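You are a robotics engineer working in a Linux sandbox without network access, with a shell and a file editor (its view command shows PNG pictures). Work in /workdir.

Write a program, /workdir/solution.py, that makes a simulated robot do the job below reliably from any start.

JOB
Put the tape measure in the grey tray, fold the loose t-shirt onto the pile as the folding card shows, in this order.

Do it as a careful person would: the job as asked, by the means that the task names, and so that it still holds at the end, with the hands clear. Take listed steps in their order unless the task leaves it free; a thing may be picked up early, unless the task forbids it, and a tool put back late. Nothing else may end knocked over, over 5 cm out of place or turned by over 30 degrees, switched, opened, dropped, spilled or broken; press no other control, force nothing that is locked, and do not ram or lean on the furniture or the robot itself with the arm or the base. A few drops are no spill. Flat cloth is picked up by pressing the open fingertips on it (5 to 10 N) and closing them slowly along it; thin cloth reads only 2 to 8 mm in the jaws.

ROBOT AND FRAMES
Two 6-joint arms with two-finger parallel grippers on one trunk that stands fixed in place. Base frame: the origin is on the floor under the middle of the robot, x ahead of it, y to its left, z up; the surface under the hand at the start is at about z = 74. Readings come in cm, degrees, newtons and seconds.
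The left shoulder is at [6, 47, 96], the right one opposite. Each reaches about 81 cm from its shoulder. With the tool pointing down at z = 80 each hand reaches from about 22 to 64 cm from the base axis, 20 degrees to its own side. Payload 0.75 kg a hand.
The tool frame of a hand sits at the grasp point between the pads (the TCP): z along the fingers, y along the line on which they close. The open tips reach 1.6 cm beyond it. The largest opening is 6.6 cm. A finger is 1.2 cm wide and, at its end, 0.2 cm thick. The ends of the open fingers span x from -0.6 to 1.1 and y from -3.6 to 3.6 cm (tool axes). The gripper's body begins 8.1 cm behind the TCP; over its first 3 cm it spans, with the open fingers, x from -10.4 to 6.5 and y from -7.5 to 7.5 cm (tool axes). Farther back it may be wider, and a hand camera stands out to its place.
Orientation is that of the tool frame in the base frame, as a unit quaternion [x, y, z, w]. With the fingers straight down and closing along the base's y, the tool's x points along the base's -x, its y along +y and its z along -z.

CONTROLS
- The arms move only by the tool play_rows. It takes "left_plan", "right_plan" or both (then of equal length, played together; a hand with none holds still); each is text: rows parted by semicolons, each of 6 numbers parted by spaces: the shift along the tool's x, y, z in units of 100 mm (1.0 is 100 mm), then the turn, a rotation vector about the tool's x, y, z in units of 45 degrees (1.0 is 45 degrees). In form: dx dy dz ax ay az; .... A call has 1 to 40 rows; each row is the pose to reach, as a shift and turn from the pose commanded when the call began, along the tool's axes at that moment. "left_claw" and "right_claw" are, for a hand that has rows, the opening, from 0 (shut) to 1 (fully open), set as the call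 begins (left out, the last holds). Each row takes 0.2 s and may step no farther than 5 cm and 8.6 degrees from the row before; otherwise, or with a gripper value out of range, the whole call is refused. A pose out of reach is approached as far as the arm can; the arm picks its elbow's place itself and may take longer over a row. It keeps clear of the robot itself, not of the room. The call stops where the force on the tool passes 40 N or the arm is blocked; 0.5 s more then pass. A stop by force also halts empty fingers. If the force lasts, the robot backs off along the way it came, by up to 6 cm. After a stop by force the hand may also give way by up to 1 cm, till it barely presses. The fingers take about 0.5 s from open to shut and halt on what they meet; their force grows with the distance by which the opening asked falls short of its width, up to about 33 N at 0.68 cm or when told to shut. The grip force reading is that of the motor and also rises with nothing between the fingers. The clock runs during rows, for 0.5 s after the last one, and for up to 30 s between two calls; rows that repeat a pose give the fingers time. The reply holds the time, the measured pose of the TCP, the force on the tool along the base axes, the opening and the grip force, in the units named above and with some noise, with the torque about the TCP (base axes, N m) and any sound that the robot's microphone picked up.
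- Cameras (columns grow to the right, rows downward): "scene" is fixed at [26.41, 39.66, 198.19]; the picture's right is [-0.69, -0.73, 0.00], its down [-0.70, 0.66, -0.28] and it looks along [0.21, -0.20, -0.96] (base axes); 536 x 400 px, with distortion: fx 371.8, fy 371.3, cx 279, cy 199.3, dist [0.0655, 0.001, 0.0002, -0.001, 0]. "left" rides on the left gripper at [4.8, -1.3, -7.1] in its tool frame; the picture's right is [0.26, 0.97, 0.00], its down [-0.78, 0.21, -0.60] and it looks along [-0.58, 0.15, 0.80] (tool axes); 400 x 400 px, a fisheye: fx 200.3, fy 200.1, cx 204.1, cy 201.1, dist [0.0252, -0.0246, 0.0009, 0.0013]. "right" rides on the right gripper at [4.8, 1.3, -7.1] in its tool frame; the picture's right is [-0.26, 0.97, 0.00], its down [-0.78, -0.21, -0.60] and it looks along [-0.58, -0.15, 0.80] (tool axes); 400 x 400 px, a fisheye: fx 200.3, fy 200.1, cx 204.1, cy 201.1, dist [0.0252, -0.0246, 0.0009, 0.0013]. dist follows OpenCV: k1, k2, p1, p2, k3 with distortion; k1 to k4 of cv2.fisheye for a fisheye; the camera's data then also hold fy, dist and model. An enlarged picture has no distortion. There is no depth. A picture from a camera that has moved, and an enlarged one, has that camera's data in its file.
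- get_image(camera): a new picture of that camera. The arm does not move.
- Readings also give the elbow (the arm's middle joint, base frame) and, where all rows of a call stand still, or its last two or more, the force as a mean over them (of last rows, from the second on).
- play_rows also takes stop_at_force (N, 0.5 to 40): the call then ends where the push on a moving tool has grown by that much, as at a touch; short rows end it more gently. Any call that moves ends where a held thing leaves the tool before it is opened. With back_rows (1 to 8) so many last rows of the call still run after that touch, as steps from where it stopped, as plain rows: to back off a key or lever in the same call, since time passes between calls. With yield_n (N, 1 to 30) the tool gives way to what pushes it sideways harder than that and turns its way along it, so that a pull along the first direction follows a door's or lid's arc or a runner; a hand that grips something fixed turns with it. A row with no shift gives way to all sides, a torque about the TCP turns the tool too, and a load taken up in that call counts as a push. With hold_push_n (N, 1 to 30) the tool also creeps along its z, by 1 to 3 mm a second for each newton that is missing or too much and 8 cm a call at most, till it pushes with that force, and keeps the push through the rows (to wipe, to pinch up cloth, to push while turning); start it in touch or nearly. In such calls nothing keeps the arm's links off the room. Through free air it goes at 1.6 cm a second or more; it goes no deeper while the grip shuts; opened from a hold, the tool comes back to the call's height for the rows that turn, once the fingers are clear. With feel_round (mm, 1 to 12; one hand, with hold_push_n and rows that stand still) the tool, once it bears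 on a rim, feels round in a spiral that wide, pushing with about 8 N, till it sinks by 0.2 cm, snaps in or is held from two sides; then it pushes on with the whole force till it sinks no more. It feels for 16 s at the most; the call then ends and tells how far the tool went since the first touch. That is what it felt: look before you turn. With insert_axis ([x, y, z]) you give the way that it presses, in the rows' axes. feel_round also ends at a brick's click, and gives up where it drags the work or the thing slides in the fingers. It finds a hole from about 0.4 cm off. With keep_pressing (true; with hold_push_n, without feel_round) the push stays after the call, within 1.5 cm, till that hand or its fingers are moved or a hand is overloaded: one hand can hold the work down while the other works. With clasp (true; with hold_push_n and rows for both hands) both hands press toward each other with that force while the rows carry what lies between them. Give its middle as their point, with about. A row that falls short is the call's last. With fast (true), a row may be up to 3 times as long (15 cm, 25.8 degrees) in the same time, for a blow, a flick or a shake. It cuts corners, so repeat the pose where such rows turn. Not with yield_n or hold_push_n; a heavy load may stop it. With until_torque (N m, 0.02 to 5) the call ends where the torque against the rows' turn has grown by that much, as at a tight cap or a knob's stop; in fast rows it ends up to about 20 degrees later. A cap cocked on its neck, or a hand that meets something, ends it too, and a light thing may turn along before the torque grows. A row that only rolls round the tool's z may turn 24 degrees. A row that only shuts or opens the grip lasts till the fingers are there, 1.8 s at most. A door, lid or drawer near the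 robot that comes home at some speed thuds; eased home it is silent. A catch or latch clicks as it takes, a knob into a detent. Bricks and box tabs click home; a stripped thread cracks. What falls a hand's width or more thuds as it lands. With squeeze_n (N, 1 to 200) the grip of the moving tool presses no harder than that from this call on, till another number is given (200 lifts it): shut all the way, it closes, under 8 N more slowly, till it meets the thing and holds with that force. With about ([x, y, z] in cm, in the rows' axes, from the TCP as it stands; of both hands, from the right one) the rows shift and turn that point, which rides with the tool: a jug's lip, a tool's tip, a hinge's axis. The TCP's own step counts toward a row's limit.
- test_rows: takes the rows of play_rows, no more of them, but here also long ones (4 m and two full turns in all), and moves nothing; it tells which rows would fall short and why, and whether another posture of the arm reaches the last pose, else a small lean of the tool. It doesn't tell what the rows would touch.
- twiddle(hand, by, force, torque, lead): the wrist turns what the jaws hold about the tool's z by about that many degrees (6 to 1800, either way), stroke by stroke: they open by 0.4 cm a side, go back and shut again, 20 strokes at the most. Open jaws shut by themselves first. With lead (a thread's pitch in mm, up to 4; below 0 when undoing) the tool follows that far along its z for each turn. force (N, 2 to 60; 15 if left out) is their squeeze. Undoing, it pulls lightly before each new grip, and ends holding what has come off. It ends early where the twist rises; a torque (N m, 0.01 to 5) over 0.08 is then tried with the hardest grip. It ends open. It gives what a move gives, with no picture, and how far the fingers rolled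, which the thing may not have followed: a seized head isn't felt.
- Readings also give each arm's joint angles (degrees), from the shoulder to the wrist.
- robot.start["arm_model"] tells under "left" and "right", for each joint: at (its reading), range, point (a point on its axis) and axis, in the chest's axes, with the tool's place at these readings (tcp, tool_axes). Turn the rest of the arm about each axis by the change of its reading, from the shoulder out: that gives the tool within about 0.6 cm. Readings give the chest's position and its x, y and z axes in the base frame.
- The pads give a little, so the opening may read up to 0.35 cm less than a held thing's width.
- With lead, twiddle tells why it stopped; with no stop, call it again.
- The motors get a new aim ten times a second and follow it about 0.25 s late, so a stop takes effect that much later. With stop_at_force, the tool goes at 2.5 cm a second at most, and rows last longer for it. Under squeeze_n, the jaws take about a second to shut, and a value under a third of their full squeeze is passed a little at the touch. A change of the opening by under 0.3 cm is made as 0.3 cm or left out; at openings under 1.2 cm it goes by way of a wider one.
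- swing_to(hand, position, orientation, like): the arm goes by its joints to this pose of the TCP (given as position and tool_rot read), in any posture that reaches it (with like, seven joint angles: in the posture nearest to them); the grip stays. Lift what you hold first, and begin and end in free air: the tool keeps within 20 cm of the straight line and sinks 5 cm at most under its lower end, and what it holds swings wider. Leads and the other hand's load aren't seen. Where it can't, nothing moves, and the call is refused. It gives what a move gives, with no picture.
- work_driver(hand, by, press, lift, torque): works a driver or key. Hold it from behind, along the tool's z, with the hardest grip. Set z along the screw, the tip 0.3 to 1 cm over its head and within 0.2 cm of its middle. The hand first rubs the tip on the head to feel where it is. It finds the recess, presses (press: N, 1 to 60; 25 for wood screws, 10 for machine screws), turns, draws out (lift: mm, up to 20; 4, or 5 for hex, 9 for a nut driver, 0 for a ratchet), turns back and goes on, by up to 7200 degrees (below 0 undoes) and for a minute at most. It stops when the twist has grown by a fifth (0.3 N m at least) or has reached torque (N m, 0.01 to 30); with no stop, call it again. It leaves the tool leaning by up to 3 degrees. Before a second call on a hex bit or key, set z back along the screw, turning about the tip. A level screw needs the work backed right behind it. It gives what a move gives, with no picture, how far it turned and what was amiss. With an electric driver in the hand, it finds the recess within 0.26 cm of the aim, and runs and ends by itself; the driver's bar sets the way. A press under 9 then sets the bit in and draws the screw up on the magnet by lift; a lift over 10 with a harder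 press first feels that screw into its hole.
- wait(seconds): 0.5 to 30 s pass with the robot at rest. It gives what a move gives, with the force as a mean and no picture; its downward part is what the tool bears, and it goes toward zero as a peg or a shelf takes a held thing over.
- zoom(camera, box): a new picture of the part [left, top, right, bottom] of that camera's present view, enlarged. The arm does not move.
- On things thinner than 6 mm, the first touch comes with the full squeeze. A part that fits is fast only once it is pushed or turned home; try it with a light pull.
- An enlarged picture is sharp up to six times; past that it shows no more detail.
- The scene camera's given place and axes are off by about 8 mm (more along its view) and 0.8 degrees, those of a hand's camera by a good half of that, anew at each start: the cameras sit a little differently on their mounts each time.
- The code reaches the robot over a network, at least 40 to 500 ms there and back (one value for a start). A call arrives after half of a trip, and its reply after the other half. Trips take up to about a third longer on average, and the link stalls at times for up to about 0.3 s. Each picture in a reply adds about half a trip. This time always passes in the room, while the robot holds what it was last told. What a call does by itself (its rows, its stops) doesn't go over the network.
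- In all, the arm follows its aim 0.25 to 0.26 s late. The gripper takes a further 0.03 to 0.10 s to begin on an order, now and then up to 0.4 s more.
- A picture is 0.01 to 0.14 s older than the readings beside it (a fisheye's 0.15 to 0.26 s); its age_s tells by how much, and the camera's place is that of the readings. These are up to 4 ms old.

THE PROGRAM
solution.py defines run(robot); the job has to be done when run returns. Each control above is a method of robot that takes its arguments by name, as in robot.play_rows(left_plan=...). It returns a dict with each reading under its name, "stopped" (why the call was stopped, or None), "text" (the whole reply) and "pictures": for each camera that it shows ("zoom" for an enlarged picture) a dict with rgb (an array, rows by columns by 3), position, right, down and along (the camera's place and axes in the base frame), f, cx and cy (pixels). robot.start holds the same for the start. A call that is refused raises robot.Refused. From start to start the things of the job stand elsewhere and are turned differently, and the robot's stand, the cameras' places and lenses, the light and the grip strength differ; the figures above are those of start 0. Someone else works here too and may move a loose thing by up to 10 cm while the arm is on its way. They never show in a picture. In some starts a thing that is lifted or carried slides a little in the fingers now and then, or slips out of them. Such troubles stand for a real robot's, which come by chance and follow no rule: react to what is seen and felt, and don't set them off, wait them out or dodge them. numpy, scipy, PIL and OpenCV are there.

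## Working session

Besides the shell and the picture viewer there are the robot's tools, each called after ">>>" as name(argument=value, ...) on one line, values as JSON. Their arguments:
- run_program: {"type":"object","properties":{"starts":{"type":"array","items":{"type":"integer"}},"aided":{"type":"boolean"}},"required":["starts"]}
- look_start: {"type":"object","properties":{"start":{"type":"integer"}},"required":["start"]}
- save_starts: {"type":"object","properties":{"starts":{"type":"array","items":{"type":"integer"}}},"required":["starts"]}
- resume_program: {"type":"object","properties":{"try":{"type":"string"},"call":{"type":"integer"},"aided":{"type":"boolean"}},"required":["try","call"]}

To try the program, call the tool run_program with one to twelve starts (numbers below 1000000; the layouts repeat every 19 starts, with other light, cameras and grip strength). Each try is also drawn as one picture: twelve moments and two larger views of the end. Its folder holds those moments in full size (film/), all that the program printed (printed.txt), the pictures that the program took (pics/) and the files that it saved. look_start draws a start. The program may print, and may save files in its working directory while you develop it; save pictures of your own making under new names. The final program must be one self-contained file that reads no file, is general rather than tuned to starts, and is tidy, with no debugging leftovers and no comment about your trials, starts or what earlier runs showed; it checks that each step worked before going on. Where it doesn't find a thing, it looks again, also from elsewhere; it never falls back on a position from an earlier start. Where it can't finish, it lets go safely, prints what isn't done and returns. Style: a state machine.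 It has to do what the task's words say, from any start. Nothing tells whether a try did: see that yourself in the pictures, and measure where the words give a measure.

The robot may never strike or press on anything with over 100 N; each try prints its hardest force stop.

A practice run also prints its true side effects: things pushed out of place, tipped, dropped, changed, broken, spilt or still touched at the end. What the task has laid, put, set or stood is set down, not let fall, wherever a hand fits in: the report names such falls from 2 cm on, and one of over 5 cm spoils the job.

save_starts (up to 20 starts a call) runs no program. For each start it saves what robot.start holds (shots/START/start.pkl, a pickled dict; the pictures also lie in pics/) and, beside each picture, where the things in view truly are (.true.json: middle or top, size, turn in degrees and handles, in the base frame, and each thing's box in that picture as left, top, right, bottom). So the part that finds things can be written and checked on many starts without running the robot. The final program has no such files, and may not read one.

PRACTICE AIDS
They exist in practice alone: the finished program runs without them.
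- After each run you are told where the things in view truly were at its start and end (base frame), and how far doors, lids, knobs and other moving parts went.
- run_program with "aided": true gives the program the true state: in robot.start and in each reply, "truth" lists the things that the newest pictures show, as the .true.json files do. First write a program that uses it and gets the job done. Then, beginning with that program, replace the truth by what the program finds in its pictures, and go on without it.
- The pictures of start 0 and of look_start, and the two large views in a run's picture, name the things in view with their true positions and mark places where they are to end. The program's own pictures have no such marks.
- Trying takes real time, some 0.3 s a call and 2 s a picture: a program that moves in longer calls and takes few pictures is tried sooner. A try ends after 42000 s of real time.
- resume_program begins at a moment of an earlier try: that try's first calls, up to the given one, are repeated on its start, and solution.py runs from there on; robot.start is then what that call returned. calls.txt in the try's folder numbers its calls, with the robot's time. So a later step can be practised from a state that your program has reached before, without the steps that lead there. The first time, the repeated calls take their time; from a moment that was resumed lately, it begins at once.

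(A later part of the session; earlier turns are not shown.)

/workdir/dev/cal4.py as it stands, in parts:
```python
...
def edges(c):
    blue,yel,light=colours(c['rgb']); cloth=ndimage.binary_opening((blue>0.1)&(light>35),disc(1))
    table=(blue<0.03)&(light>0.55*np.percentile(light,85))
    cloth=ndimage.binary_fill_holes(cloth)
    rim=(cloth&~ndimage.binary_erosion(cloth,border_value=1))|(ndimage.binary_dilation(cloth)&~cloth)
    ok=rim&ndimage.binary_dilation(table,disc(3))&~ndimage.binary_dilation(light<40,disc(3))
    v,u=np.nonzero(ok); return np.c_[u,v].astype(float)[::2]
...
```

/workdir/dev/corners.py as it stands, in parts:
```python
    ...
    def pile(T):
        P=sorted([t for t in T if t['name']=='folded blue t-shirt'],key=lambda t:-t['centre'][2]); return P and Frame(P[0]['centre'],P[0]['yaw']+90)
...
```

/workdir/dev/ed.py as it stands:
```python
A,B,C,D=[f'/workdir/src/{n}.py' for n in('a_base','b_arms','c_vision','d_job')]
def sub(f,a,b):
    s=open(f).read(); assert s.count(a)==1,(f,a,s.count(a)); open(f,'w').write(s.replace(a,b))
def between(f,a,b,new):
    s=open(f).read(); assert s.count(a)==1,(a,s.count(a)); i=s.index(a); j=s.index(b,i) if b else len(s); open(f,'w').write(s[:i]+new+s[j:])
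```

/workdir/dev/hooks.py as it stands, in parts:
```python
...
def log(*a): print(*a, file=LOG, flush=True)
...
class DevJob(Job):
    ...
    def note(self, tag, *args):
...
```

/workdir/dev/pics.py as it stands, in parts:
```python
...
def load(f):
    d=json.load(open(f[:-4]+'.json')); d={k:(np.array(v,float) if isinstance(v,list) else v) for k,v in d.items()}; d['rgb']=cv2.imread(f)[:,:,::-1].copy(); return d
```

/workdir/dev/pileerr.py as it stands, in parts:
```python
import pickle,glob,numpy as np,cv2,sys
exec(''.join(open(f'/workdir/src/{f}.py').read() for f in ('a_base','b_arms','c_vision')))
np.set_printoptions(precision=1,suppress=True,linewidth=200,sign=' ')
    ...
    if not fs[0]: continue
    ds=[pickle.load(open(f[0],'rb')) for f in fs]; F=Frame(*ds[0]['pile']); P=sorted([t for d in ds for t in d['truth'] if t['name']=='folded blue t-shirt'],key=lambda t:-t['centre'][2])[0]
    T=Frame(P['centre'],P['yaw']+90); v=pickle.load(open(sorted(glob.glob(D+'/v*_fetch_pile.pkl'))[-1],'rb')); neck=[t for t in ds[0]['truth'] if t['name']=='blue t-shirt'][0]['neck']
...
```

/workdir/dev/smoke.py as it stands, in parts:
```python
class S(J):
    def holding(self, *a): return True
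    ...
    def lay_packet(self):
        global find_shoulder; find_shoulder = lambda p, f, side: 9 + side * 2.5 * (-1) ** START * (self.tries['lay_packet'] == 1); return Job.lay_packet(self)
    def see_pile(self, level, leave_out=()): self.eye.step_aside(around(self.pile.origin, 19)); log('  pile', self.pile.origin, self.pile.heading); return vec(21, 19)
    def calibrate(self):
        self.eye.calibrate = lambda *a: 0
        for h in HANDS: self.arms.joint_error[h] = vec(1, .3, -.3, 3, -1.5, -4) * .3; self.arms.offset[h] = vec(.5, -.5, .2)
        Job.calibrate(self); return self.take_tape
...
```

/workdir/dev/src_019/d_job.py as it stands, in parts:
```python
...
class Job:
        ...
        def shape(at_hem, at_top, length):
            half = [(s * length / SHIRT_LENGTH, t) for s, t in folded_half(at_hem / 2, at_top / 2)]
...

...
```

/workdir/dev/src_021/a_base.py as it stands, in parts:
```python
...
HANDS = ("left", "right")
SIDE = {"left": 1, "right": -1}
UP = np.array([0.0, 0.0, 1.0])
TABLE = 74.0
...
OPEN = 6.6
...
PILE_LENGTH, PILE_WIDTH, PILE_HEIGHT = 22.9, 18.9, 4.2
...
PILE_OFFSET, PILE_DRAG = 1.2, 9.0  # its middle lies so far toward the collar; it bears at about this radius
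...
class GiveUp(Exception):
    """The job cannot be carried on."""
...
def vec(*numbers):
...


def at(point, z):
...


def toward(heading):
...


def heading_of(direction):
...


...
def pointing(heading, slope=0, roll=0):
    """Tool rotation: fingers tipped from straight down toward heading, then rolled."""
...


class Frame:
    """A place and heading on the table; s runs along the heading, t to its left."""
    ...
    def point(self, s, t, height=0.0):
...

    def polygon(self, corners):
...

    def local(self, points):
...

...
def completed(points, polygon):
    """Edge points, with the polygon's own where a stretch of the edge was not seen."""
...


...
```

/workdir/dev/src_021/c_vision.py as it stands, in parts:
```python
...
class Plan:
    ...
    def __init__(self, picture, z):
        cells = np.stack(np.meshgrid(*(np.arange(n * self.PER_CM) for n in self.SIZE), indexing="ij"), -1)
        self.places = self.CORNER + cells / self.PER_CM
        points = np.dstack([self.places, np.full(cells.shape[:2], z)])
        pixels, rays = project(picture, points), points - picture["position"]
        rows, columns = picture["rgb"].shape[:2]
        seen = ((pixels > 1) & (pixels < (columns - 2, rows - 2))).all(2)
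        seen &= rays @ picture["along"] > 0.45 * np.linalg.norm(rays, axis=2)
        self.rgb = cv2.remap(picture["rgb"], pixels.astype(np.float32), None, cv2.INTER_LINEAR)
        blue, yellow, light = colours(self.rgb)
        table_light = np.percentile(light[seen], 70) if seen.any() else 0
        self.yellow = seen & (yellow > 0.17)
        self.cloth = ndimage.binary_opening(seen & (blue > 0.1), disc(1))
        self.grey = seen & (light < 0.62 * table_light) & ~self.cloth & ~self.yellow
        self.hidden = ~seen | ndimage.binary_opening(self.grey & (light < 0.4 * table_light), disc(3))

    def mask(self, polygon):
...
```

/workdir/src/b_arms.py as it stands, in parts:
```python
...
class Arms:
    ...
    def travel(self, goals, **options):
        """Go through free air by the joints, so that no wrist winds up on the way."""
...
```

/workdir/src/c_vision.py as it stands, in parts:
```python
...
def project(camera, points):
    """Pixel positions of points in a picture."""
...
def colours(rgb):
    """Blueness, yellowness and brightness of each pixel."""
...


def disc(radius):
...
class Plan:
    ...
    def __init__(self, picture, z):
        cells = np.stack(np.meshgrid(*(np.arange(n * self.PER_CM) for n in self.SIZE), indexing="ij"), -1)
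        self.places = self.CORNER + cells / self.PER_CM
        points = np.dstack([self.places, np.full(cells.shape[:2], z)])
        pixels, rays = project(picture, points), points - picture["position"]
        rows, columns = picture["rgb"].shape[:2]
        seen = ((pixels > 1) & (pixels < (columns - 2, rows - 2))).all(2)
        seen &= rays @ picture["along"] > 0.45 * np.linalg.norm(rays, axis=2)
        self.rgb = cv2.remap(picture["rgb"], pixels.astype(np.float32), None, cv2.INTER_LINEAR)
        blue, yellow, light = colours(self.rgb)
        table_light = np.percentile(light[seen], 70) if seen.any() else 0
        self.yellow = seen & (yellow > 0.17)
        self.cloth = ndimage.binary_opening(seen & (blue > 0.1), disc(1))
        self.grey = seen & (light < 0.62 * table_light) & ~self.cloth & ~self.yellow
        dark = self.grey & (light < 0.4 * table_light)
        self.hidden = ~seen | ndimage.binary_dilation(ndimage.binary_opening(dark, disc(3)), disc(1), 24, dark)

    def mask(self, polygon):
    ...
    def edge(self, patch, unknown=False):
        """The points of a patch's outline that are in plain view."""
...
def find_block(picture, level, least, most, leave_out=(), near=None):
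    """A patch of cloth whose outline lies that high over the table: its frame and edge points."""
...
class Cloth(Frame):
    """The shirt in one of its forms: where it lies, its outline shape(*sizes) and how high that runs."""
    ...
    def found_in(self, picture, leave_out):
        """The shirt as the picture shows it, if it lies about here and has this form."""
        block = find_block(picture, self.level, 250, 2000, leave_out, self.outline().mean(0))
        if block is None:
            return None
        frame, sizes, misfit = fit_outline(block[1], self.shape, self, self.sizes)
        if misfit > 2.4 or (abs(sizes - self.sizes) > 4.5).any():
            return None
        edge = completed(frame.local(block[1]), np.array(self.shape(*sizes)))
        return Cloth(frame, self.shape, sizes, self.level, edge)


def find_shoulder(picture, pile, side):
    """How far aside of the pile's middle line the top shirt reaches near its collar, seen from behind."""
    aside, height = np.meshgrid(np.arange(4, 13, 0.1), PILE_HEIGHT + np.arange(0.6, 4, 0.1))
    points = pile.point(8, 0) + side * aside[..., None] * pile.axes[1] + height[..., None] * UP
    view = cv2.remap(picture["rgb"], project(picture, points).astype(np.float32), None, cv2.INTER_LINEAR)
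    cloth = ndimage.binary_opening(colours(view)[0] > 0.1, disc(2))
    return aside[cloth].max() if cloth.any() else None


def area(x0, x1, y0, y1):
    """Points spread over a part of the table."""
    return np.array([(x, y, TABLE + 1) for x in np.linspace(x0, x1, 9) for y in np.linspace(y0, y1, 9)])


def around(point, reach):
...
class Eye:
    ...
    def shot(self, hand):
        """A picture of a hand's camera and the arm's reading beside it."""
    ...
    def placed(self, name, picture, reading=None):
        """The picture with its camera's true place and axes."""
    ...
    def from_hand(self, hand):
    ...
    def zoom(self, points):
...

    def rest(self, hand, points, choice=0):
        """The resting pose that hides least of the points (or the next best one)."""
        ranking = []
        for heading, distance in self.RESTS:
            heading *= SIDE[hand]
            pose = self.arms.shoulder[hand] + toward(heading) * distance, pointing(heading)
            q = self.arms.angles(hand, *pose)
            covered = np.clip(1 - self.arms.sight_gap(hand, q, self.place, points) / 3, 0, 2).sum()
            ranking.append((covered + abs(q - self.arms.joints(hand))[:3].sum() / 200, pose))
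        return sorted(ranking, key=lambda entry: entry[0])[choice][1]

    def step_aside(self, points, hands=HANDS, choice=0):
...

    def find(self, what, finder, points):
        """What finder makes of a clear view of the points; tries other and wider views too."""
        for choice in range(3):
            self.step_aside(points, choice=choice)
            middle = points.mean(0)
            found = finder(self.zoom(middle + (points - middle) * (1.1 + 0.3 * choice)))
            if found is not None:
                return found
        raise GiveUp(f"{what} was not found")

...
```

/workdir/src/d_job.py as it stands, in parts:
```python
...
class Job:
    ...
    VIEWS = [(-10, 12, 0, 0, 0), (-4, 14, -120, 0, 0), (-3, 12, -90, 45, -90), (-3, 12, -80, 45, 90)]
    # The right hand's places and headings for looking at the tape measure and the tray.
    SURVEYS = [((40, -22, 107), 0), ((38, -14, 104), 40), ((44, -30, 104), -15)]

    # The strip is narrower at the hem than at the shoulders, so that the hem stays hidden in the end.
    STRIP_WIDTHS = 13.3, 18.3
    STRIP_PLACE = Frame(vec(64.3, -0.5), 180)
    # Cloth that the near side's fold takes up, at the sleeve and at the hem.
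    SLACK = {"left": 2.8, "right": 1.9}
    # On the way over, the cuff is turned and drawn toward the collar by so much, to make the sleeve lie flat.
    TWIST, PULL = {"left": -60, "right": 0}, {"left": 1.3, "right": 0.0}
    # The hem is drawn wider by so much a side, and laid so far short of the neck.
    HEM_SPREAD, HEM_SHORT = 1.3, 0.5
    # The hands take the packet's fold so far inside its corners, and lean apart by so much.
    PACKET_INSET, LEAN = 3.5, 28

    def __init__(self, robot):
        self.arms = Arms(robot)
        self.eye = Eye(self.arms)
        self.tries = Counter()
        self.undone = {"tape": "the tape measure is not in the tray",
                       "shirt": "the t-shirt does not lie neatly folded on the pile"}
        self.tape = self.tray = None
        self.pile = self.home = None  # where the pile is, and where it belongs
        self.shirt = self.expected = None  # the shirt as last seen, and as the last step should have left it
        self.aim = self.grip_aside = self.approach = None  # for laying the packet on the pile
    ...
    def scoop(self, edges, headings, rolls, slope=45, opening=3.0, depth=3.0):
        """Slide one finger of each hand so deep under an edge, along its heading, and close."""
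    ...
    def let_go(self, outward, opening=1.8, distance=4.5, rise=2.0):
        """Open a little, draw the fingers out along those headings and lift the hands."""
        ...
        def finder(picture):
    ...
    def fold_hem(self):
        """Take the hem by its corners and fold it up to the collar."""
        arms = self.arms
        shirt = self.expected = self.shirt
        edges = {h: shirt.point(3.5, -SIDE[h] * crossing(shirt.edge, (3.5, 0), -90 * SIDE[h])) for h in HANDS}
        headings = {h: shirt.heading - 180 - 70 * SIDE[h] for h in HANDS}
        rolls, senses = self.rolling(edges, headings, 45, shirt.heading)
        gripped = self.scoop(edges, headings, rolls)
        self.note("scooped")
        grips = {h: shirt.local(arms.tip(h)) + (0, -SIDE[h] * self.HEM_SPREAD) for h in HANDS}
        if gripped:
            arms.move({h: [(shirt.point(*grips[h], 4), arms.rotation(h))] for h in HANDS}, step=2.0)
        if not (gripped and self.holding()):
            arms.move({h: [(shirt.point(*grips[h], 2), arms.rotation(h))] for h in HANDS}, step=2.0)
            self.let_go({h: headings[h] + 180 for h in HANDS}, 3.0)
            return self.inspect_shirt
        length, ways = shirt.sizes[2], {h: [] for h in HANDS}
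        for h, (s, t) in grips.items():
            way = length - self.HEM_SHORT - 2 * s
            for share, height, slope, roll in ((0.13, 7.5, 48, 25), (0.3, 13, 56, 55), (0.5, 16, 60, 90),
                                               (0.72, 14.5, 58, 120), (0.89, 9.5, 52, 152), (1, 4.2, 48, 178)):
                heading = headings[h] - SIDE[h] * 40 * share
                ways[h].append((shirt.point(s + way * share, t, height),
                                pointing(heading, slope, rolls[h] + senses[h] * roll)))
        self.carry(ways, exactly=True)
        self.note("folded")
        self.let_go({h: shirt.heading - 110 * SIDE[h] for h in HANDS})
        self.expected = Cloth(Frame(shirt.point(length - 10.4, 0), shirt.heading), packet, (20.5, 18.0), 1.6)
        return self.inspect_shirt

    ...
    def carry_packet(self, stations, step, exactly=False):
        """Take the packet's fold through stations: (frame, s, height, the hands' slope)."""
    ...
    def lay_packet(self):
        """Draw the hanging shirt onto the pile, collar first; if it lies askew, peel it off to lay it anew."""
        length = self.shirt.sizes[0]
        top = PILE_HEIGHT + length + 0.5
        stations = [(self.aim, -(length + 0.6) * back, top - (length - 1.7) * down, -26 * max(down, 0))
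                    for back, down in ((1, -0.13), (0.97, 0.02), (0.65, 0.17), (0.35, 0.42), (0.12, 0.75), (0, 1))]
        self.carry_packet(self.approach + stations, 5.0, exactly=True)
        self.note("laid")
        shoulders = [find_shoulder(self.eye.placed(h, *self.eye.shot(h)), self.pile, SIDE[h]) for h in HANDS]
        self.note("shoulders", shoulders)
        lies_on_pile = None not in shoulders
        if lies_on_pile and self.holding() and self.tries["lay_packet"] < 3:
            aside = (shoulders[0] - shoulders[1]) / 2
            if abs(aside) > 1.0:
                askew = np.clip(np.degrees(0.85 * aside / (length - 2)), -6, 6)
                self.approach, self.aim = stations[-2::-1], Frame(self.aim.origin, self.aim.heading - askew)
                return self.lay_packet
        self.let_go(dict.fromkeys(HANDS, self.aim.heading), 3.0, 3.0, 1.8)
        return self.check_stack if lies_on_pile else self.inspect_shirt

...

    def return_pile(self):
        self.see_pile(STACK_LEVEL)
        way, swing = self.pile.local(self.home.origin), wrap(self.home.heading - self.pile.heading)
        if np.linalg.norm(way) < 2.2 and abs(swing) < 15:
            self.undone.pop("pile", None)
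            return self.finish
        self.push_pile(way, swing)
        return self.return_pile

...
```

View /tmp/m.png

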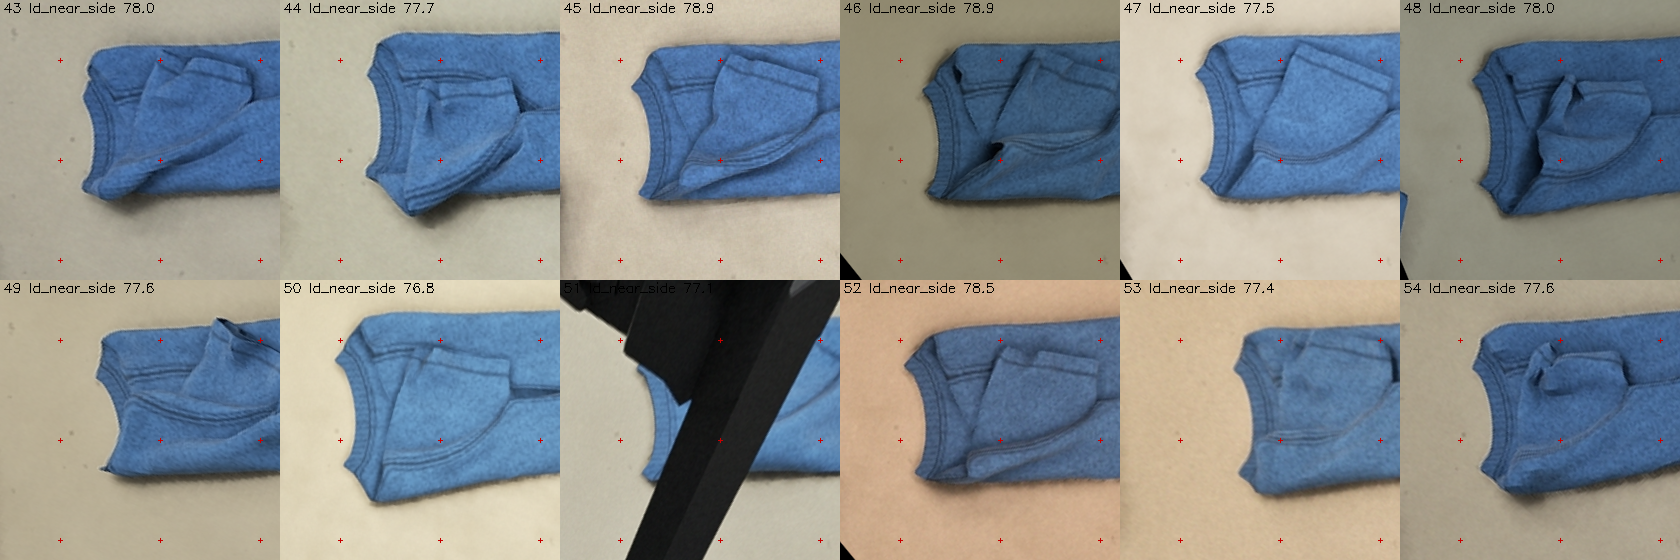

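```bash
cd /workdir && python3 - <<'E'
exec(open('dev/ed.py').read())
sub(C,'''        dark = self.grey & (light < 0.4 * table_light)
        self.hidden = ~seen | ndimage.binary_dilation(ndimage.binary_opening(dark, disc(3)), disc(1), 24, dark)
''','''        self.hidden = ~seen | ndimage.binary_opening(self.grey & (light < 0.4 * table_light), disc(3))
''')
sub(C,'''        edge = completed(frame.local(block[1]), np.array(self.shape(*sizes)))
        return Cloth(frame, self.shape, sizes, self.level, edge)
''','''        edge, polygon = frame.local(block[1]), np.array(self.shape(*sizes))
        notch = np.array([cv2.pointPolygonTest(polygon.astype(np.float32), tuple(point), True) > 1.8 for point in edge])
        return Cloth(frame, self.shape, sizes, self.level, completed(edge[~notch], polygon))
''')
between(C,'def find_shoulder(','def area(','''def find_side(picture, pile, side, above):
    """How far aside of the pile's middle line cloth above that height reaches near the collar, seen from behind."""
    aside, height = np.meshgrid(np.arange(4, 14, 0.1), np.arange(above, PILE_HEIGHT + 4, 0.1))
    points = pile.point(8, 0) + side * aside[..., None] * pile.axes[1] + height[..., None] * UP
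    view = cv2.remap(picture["rgb"], project(picture, points).astype(np.float32), None, cv2.INTER_LINEAR)
    cloth = ndimage.binary_opening(colours(view)[0] > 0.1, disc(2))
    return aside[cloth].max() if cloth.any() else np.nan


''')
between(C,'    def find(self, what','    def calibrate(','''    def from_above(self, hand, point, heading):
        """A picture of a hand's camera that looks along heading, down on a point ahead of the fingers."""
        shoulder = at(self.arms.shoulder[hand], TABLE + 32)
        reach = at(point, TABLE + 32) - toward(heading) * 17 - shoulder
        tip = shoulder + toward(heading_of(reach)) * np.clip(np.linalg.norm(reach), 22, 40)
        self.arms.travel({hand: (tip, pointing(heading, -24))}, opening=OPEN)
        return self.from_hand(hand)

    def views(self, points):
        """Pictures of the points, each from another place or with the arms elsewhere."""
        middle = points.mean(0)
        for choice, hand in enumerate(HANDS if middle[1] > -3 else HANDS[::-1]):
            self.step_aside(points, choice=choice)
            yield self.zoom(middle + (points - middle) * (1.1 + 0.4 * choice))
            yield self.from_above(hand, middle, heading_of(middle - self.arms.shoulder[hand]))

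    def find(self, what, finder, points):
        """What finder makes of the first picture of the points that is good enough."""
        for picture in self.views(points):
            found = finder(picture)
            if found is not None:
                return found
        raise GiveUp(f"{what} was not found")

''')
sub(C,'''    def rest(self, hand, points, choice=0):''','''    def rest(self, hand, points, choice):''')
sub(D,'''    SLACK = {"left": 2.8, "right": 1.9}''','''    SLACK = {"left": 3.6, "right": 1.9}''')
sub(D,'''{"left": -60, "right": 0}, {"left": 1.3, "right": 0.0}''','''{"left": -65, "right": 0}, {"left": 1.0, "right": 0.0}''')
sub(D,'''    HEM_SPREAD, HEM_SHORT = 1.3, 0.5
''','''    HEM_SPREAD, HEM_SHORT = 1.3, 0.5
    HEM_DEPTH, LAND = 3.0, 0.6
    # The hem's way over: share of the way, height, and the hands' slope and roll.
    HEM_WAY = [(0.13, 7.5, 48, 25), (0.3, 13, 56, 55), (0.5, 16, 60, 90),
               (0.72, 14.5, 58, 120), (0.89, 9.5, 52, 152), (1, 4.2, 48, 178)]
''')
sub(D,'''            for share, height, slope, roll in ((0.13, 7.5, 48, 25), (0.3, 13, 56, 55), (0.5, 16, 60, 90),
                                               (0.72, 14.5, 58, 120), (0.89, 9.5, 52, 152), (1, 4.2, 48, 178)):
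''','''            for share, height, slope, roll in self.HEM_WAY:
''')
sub(D,'self.scoop(edges, headings, rolls)','self.scoop(edges, headings, rolls, depth=self.HEM_DEPTH)')
between(D,'        stations = [(self.aim, -(length + 0.6)','    def return_pile(','''        stations = [(self.aim, -(length + self.LAND) * back, top - (length - 1.7) * down, -26 * max(down, 0))
                    for back, down in ((1, -0.13), (0.97, 0.02), (0.65, 0.17), (0.35, 0.42), (0.12, 0.75), (0, 1))]
        self.carry_packet(self.approach + stations[:1], 4.0, exactly=True)
        self.note("over")
        self.carry_packet(stations[1:], 3.5, exactly=True)
        self.note("laid")
        pictures = {h: self.eye.placed(h, *self.eye.shot(h)) for h in HANDS}
        shoulders, widest = (vec(*(find_side(pictures[h], self.pile, SIDE[h], above) for h in HANDS))
                             for above in (PILE_HEIGHT + 0.6, -2))
        self.note("shoulders", np.r_[shoulders, widest])
        lies_on_pile = np.isfinite(shoulders).all()
        if lies_on_pile and self.holding() and self.tries["lay_packet"] < 3:
            aside = (shoulders[0] - shoulders[1]) / 2
            if abs(aside) > 1.0 or widest.max() > PILE_WIDTH / 2 + 1.3:
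                aside += np.clip(widest - np.maximum(shoulders, PILE_WIDTH / 2), 0, 1.2) @ (0.5, -0.5)
                askew = np.clip(np.degrees(0.85 * aside / (length - 2)), -6, 6)
                self.approach, self.aim = stations[-2:0:-1], Frame(self.aim.origin, self.aim.heading - askew)
                return self.lay_packet
        self.let_go(dict.fromkeys(HANDS, self.aim.heading), 3.0, 3.0, 1.8)
        return self.check_stack if lies_on_pile else self.inspect_shirt

    def check_stack(self):
        """Look down on the pile: nothing of the shirt may reach far over its edges."""
        self.eye.step_aside(around(self.pile.origin, 12), ["right"])
        for heading in (self.pile.heading, self.pile.heading - 30):
            picture = self.eye.from_above("left", self.pile.origin, heading)
            block = find_block(picture, PILE_HEIGHT + 1.2, 300, 900, near=self.pile.origin)
            if block is not None:
                beyond = abs(self.pile.local(block[1]) - (PILE_OFFSET, 0)) - vec(PILE_LENGTH, PILE_WIDTH) / 2
                self.note("beyond", beyond.max(0))
                if (beyond < (3.0, 2.0)).all():
                    del self.undone["shirt"]
                    break
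        return self.return_pile

''')
E
grep -n "latest" src/*.py; sed -i 's/global find_shoulder; find_shoulder = lambda p, f, side:/global find_side; find_side = lambda p, f, side, above:/' dev/smoke.py
```

```text
src/c_vision.py:213:        self.latest = self.camera
src/c_vision.py:239:        self.latest = self.arms.call("zoom", camera="scene", box=box.ravel().tolist())["pictures"]["zoom"]
src/c_vision.py:240:        return self.placed("scene", self.latest)
src/d_job.py:173:        shots = [("scene", self.eye.latest, None)]
```

```bash
cd /workdir && cat > dev/stereo.py <<'E'
import pickle,glob,numpy as np,cv2,sys
exec(''.join(open(f'/workdir/src/{f}.py').read() for f in ('a_base','b_arms','c_vision')))
def hmap(f):
    d=pickle.load(open(f,'rb')); F=Frame(*d['pile']); s,t=np.meshgrid(np.arange(14,-14,-.125),np.arange(12,-12,-.125),indexing='ij'); base=F.origin+s[...,None]*F.axes[0]+t[...,None]*F.axes[1]
    Z=np.arange(2,11,.15); G=[]
    for p in d['pics']:
        g=p['rgb'].astype(np.float32).sum(2); g=np.log(g+20); G.append(cv2.GaussianBlur(g,(0,0),.6)-cv2.GaussianBlur(g,(0,0),3))
    S=[]; B=lambda x:cv2.GaussianBlur(x,(0,0),6)
    for z in Z:
        M=[project(p,base+UP*z).astype(np.float32) for p in d['pics']]; I=[np.clip(cv2.remap(g,m,None,cv2.INTER_CUBIC),-.05,.05) for g,m in zip(G,M)]
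        S.append(sum(B(I[a]*I[b])/np.sqrt(B(I[a]**2)*B(I[b]**2)+1e-12) for a,b in ((0,1),(0,2),(1,2)))/3)
    S=np.array(S); H=ndimage.median_filter(Z[S.argmax(0)],9); ok=S.max(0)>.3
    rgb=cv2.remap(d['pics'][2]['rgb'],project(d['pics'][2],base+UP*7).astype(np.float32),None,1); m=ndimage.binary_erosion(ndimage.binary_fill_holes(colours(rgb)[0]>.1),disc(6))&ok
    top=[t for t in d['truth'] if t['name']=='blue t-shirt'][0]['top_z']-78.2
    H=H-4.2; v=H[m]; im=cv2.applyColorMap(np.clip(H/5*255,0,255).astype(np.uint8),cv2.COLORMAP_TURBO); im[~m]=rgb[~m][:,::-1]//2
    im=cv2.resize(im,None,fx=1.5,fy=1.5); cv2.putText(im,f'{f.split("start")[1][:2]} top {top:.1f} med {np.median(v):.1f} p98 {np.percentile(v,98):.1f}',(4,14),0,.5,(255,255,255),1); return im
ims=[hmap(f) for f in sorted(glob.glob(f'runs/{sys.argv[1]}_start*/stereo_{sys.argv[2]}.pkl'))]
bar=cv2.applyColorMap(np.tile(np.linspace(255,0,336).astype(np.uint8)[:,None],(1,288)),cv2.COLORMAP_TURBO); cv2.putText(bar,'5 cm',(4,14),0,.5,(255,255,255),1)
ims+=[bar]*(-len(ims)%6); cv2.imwrite('/tmp/m.png',np.vstack([np.hstack(ims[i:i+6]) for i in range(0,len(ims),6)]))
E
python3 dev/stereo.py 022 a
```

```text
(no output)
```

View /tmp/m.png

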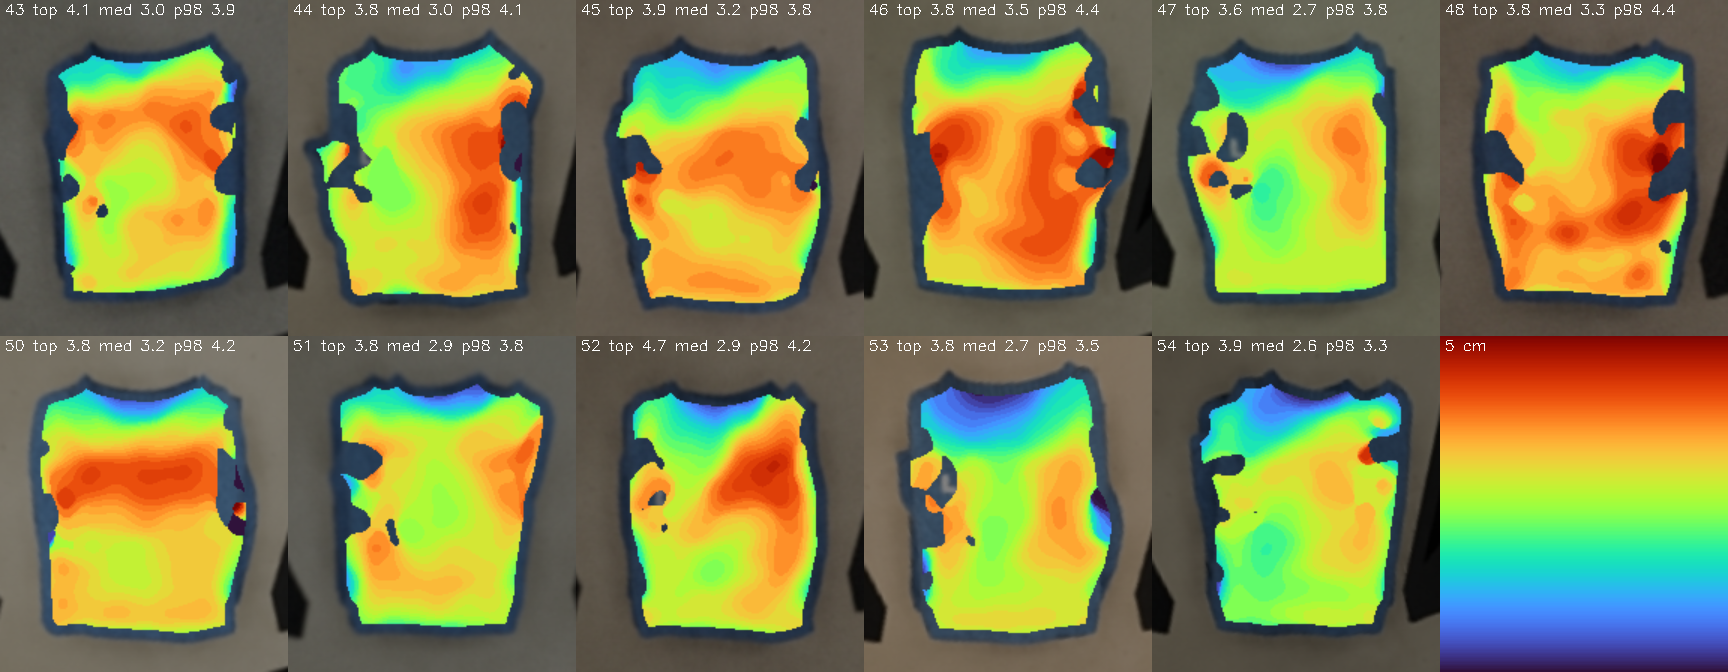

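```bash
cd /workdir; ls; ls dev; wc -l src/*; cat dev/build.sh; cat dev/smoke.sh; cat dev/v_22.py
```

```text
dev
pics
runs
shots
solution.py
src
start0
__pycache__
build.sh
cal1.py
cal2.py
cal3.py
cal4.py
cal5.py
cal6.py
corners.py
ed.py
elev.py
fake.py
final.py
ghost.py
hems.py
hooks.py
lg.py
lg.sh
lib0.py
lib1.py
mont.py
packets.py
pics.py
pileerr.py
pilefit.py
regress.py
scene.pkl
seen.py
sh.py
smoke.py
smoke.sh
src_016
src_017
src_019
src_021
stereo.py
sum.sh
top.py
tv.py
tvis.py
v_11.py
v_13.py
v_14.py
v_16.py
v_17.py
v_18.py
v_19.py
v_20.py
v_21.py
v_22.py
v_cal.py
v_fake.py
v_ghost.py
  179 src/a_base.py
  196 src/b_arms.py
  318 src/c_vision.py
  552 src/d_job.py
    3 src/e_run.py
 1248 total
#!/bin/bash
# build.sh [extra files...] : without arguments the final program
cd /workdir
if [ $# = 0 ]; then cat src/a_base.py src/b_arms.py src/c_vision.py src/d_job.py src/e_run.py | grep -v '^ *self\.note(' > solution.py
else cat src/a_base.py src/b_arms.py src/c_vision.py src/d_job.py dev/hooks.py "$@" > solution.py; fi
#!/bin/bash
# smoke.sh variant : dry run, then leave the variant built
cd /workdir; dev/build.sh $1 dev/smoke.py; python3 dev/fake.py ${2:-31} 2>&1 | tail -${3:-8}; grep -A14 Traceback /tmp/fake/runs_start${2:-31}/log.txt | tail -8; tail -2 /tmp/fake/runs_start${2:-31}/log.txt | cut -c1-200; dev/build.sh $1
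#     twist, left slack, pull
V = {49: (-75, 2.8, 1.3), 50: (-75, 2.8, 1.3), 51: (-75, 2.8, 1.3), 52: (-75, 2.8, 0.4), 53: (-75, 2.8, 0.4), 54: (-75, 2.8, 0.4)}
class J(DevJob):
    _t, _s, _p = V.get(START, (-60, 2.8, 1.3))
    SLACK = {'left': _s, 'right': 1.9}; TWIST = {'left': _t, 'right': 0}; PULL = {'left': _p, 'right': 0}
    def views(self, tag):
        h = self.pile.heading; pics = []
        for s, t in ((0, -4), (0, 4), (-5, 0)):
            self.arms.travel({"left": (self.pile.point(s, t, 29) - toward(h), pointing(h, -40))}, opening=OPEN)
            self.arms.stay(['left'], 3); pics.append(self.eye.from_hand('left'))
        pickle.dump(dict(pics=pics, truth=self.arms.truth, pile=(self.pile.origin, h)), open(f'stereo_{tag}.pkl', 'wb')); log('  views', tag, self.true('blue t-shirt'))
    def return_pile(self):
        if self.tries['return_pile'] == 1 and self.tries['check_stack']:
            self.views('a')
            for s, t in ((-8, 3.5), (-8, -3.5), (4, 3.5), (4, -3.5)):
                pose = self.arms.level('left', self.pile.point(s, t, 8.0), self.pile.heading + 90)
                self.arms.travel({'left': (pose[0] + UP * 3, pose[1])}, opening=4.0)
                self.arms.play({'left': [(pose[0] - UP * 2, pose[1])]}, step=1.0)
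                self.press(['left'], hold_push_n=4); self.note('patted'); self.arms.shift({'left': UP * 6}, step=2.0)
            self.views('b')
        return super().return_pile()
def make(robot): return J(robot)
```

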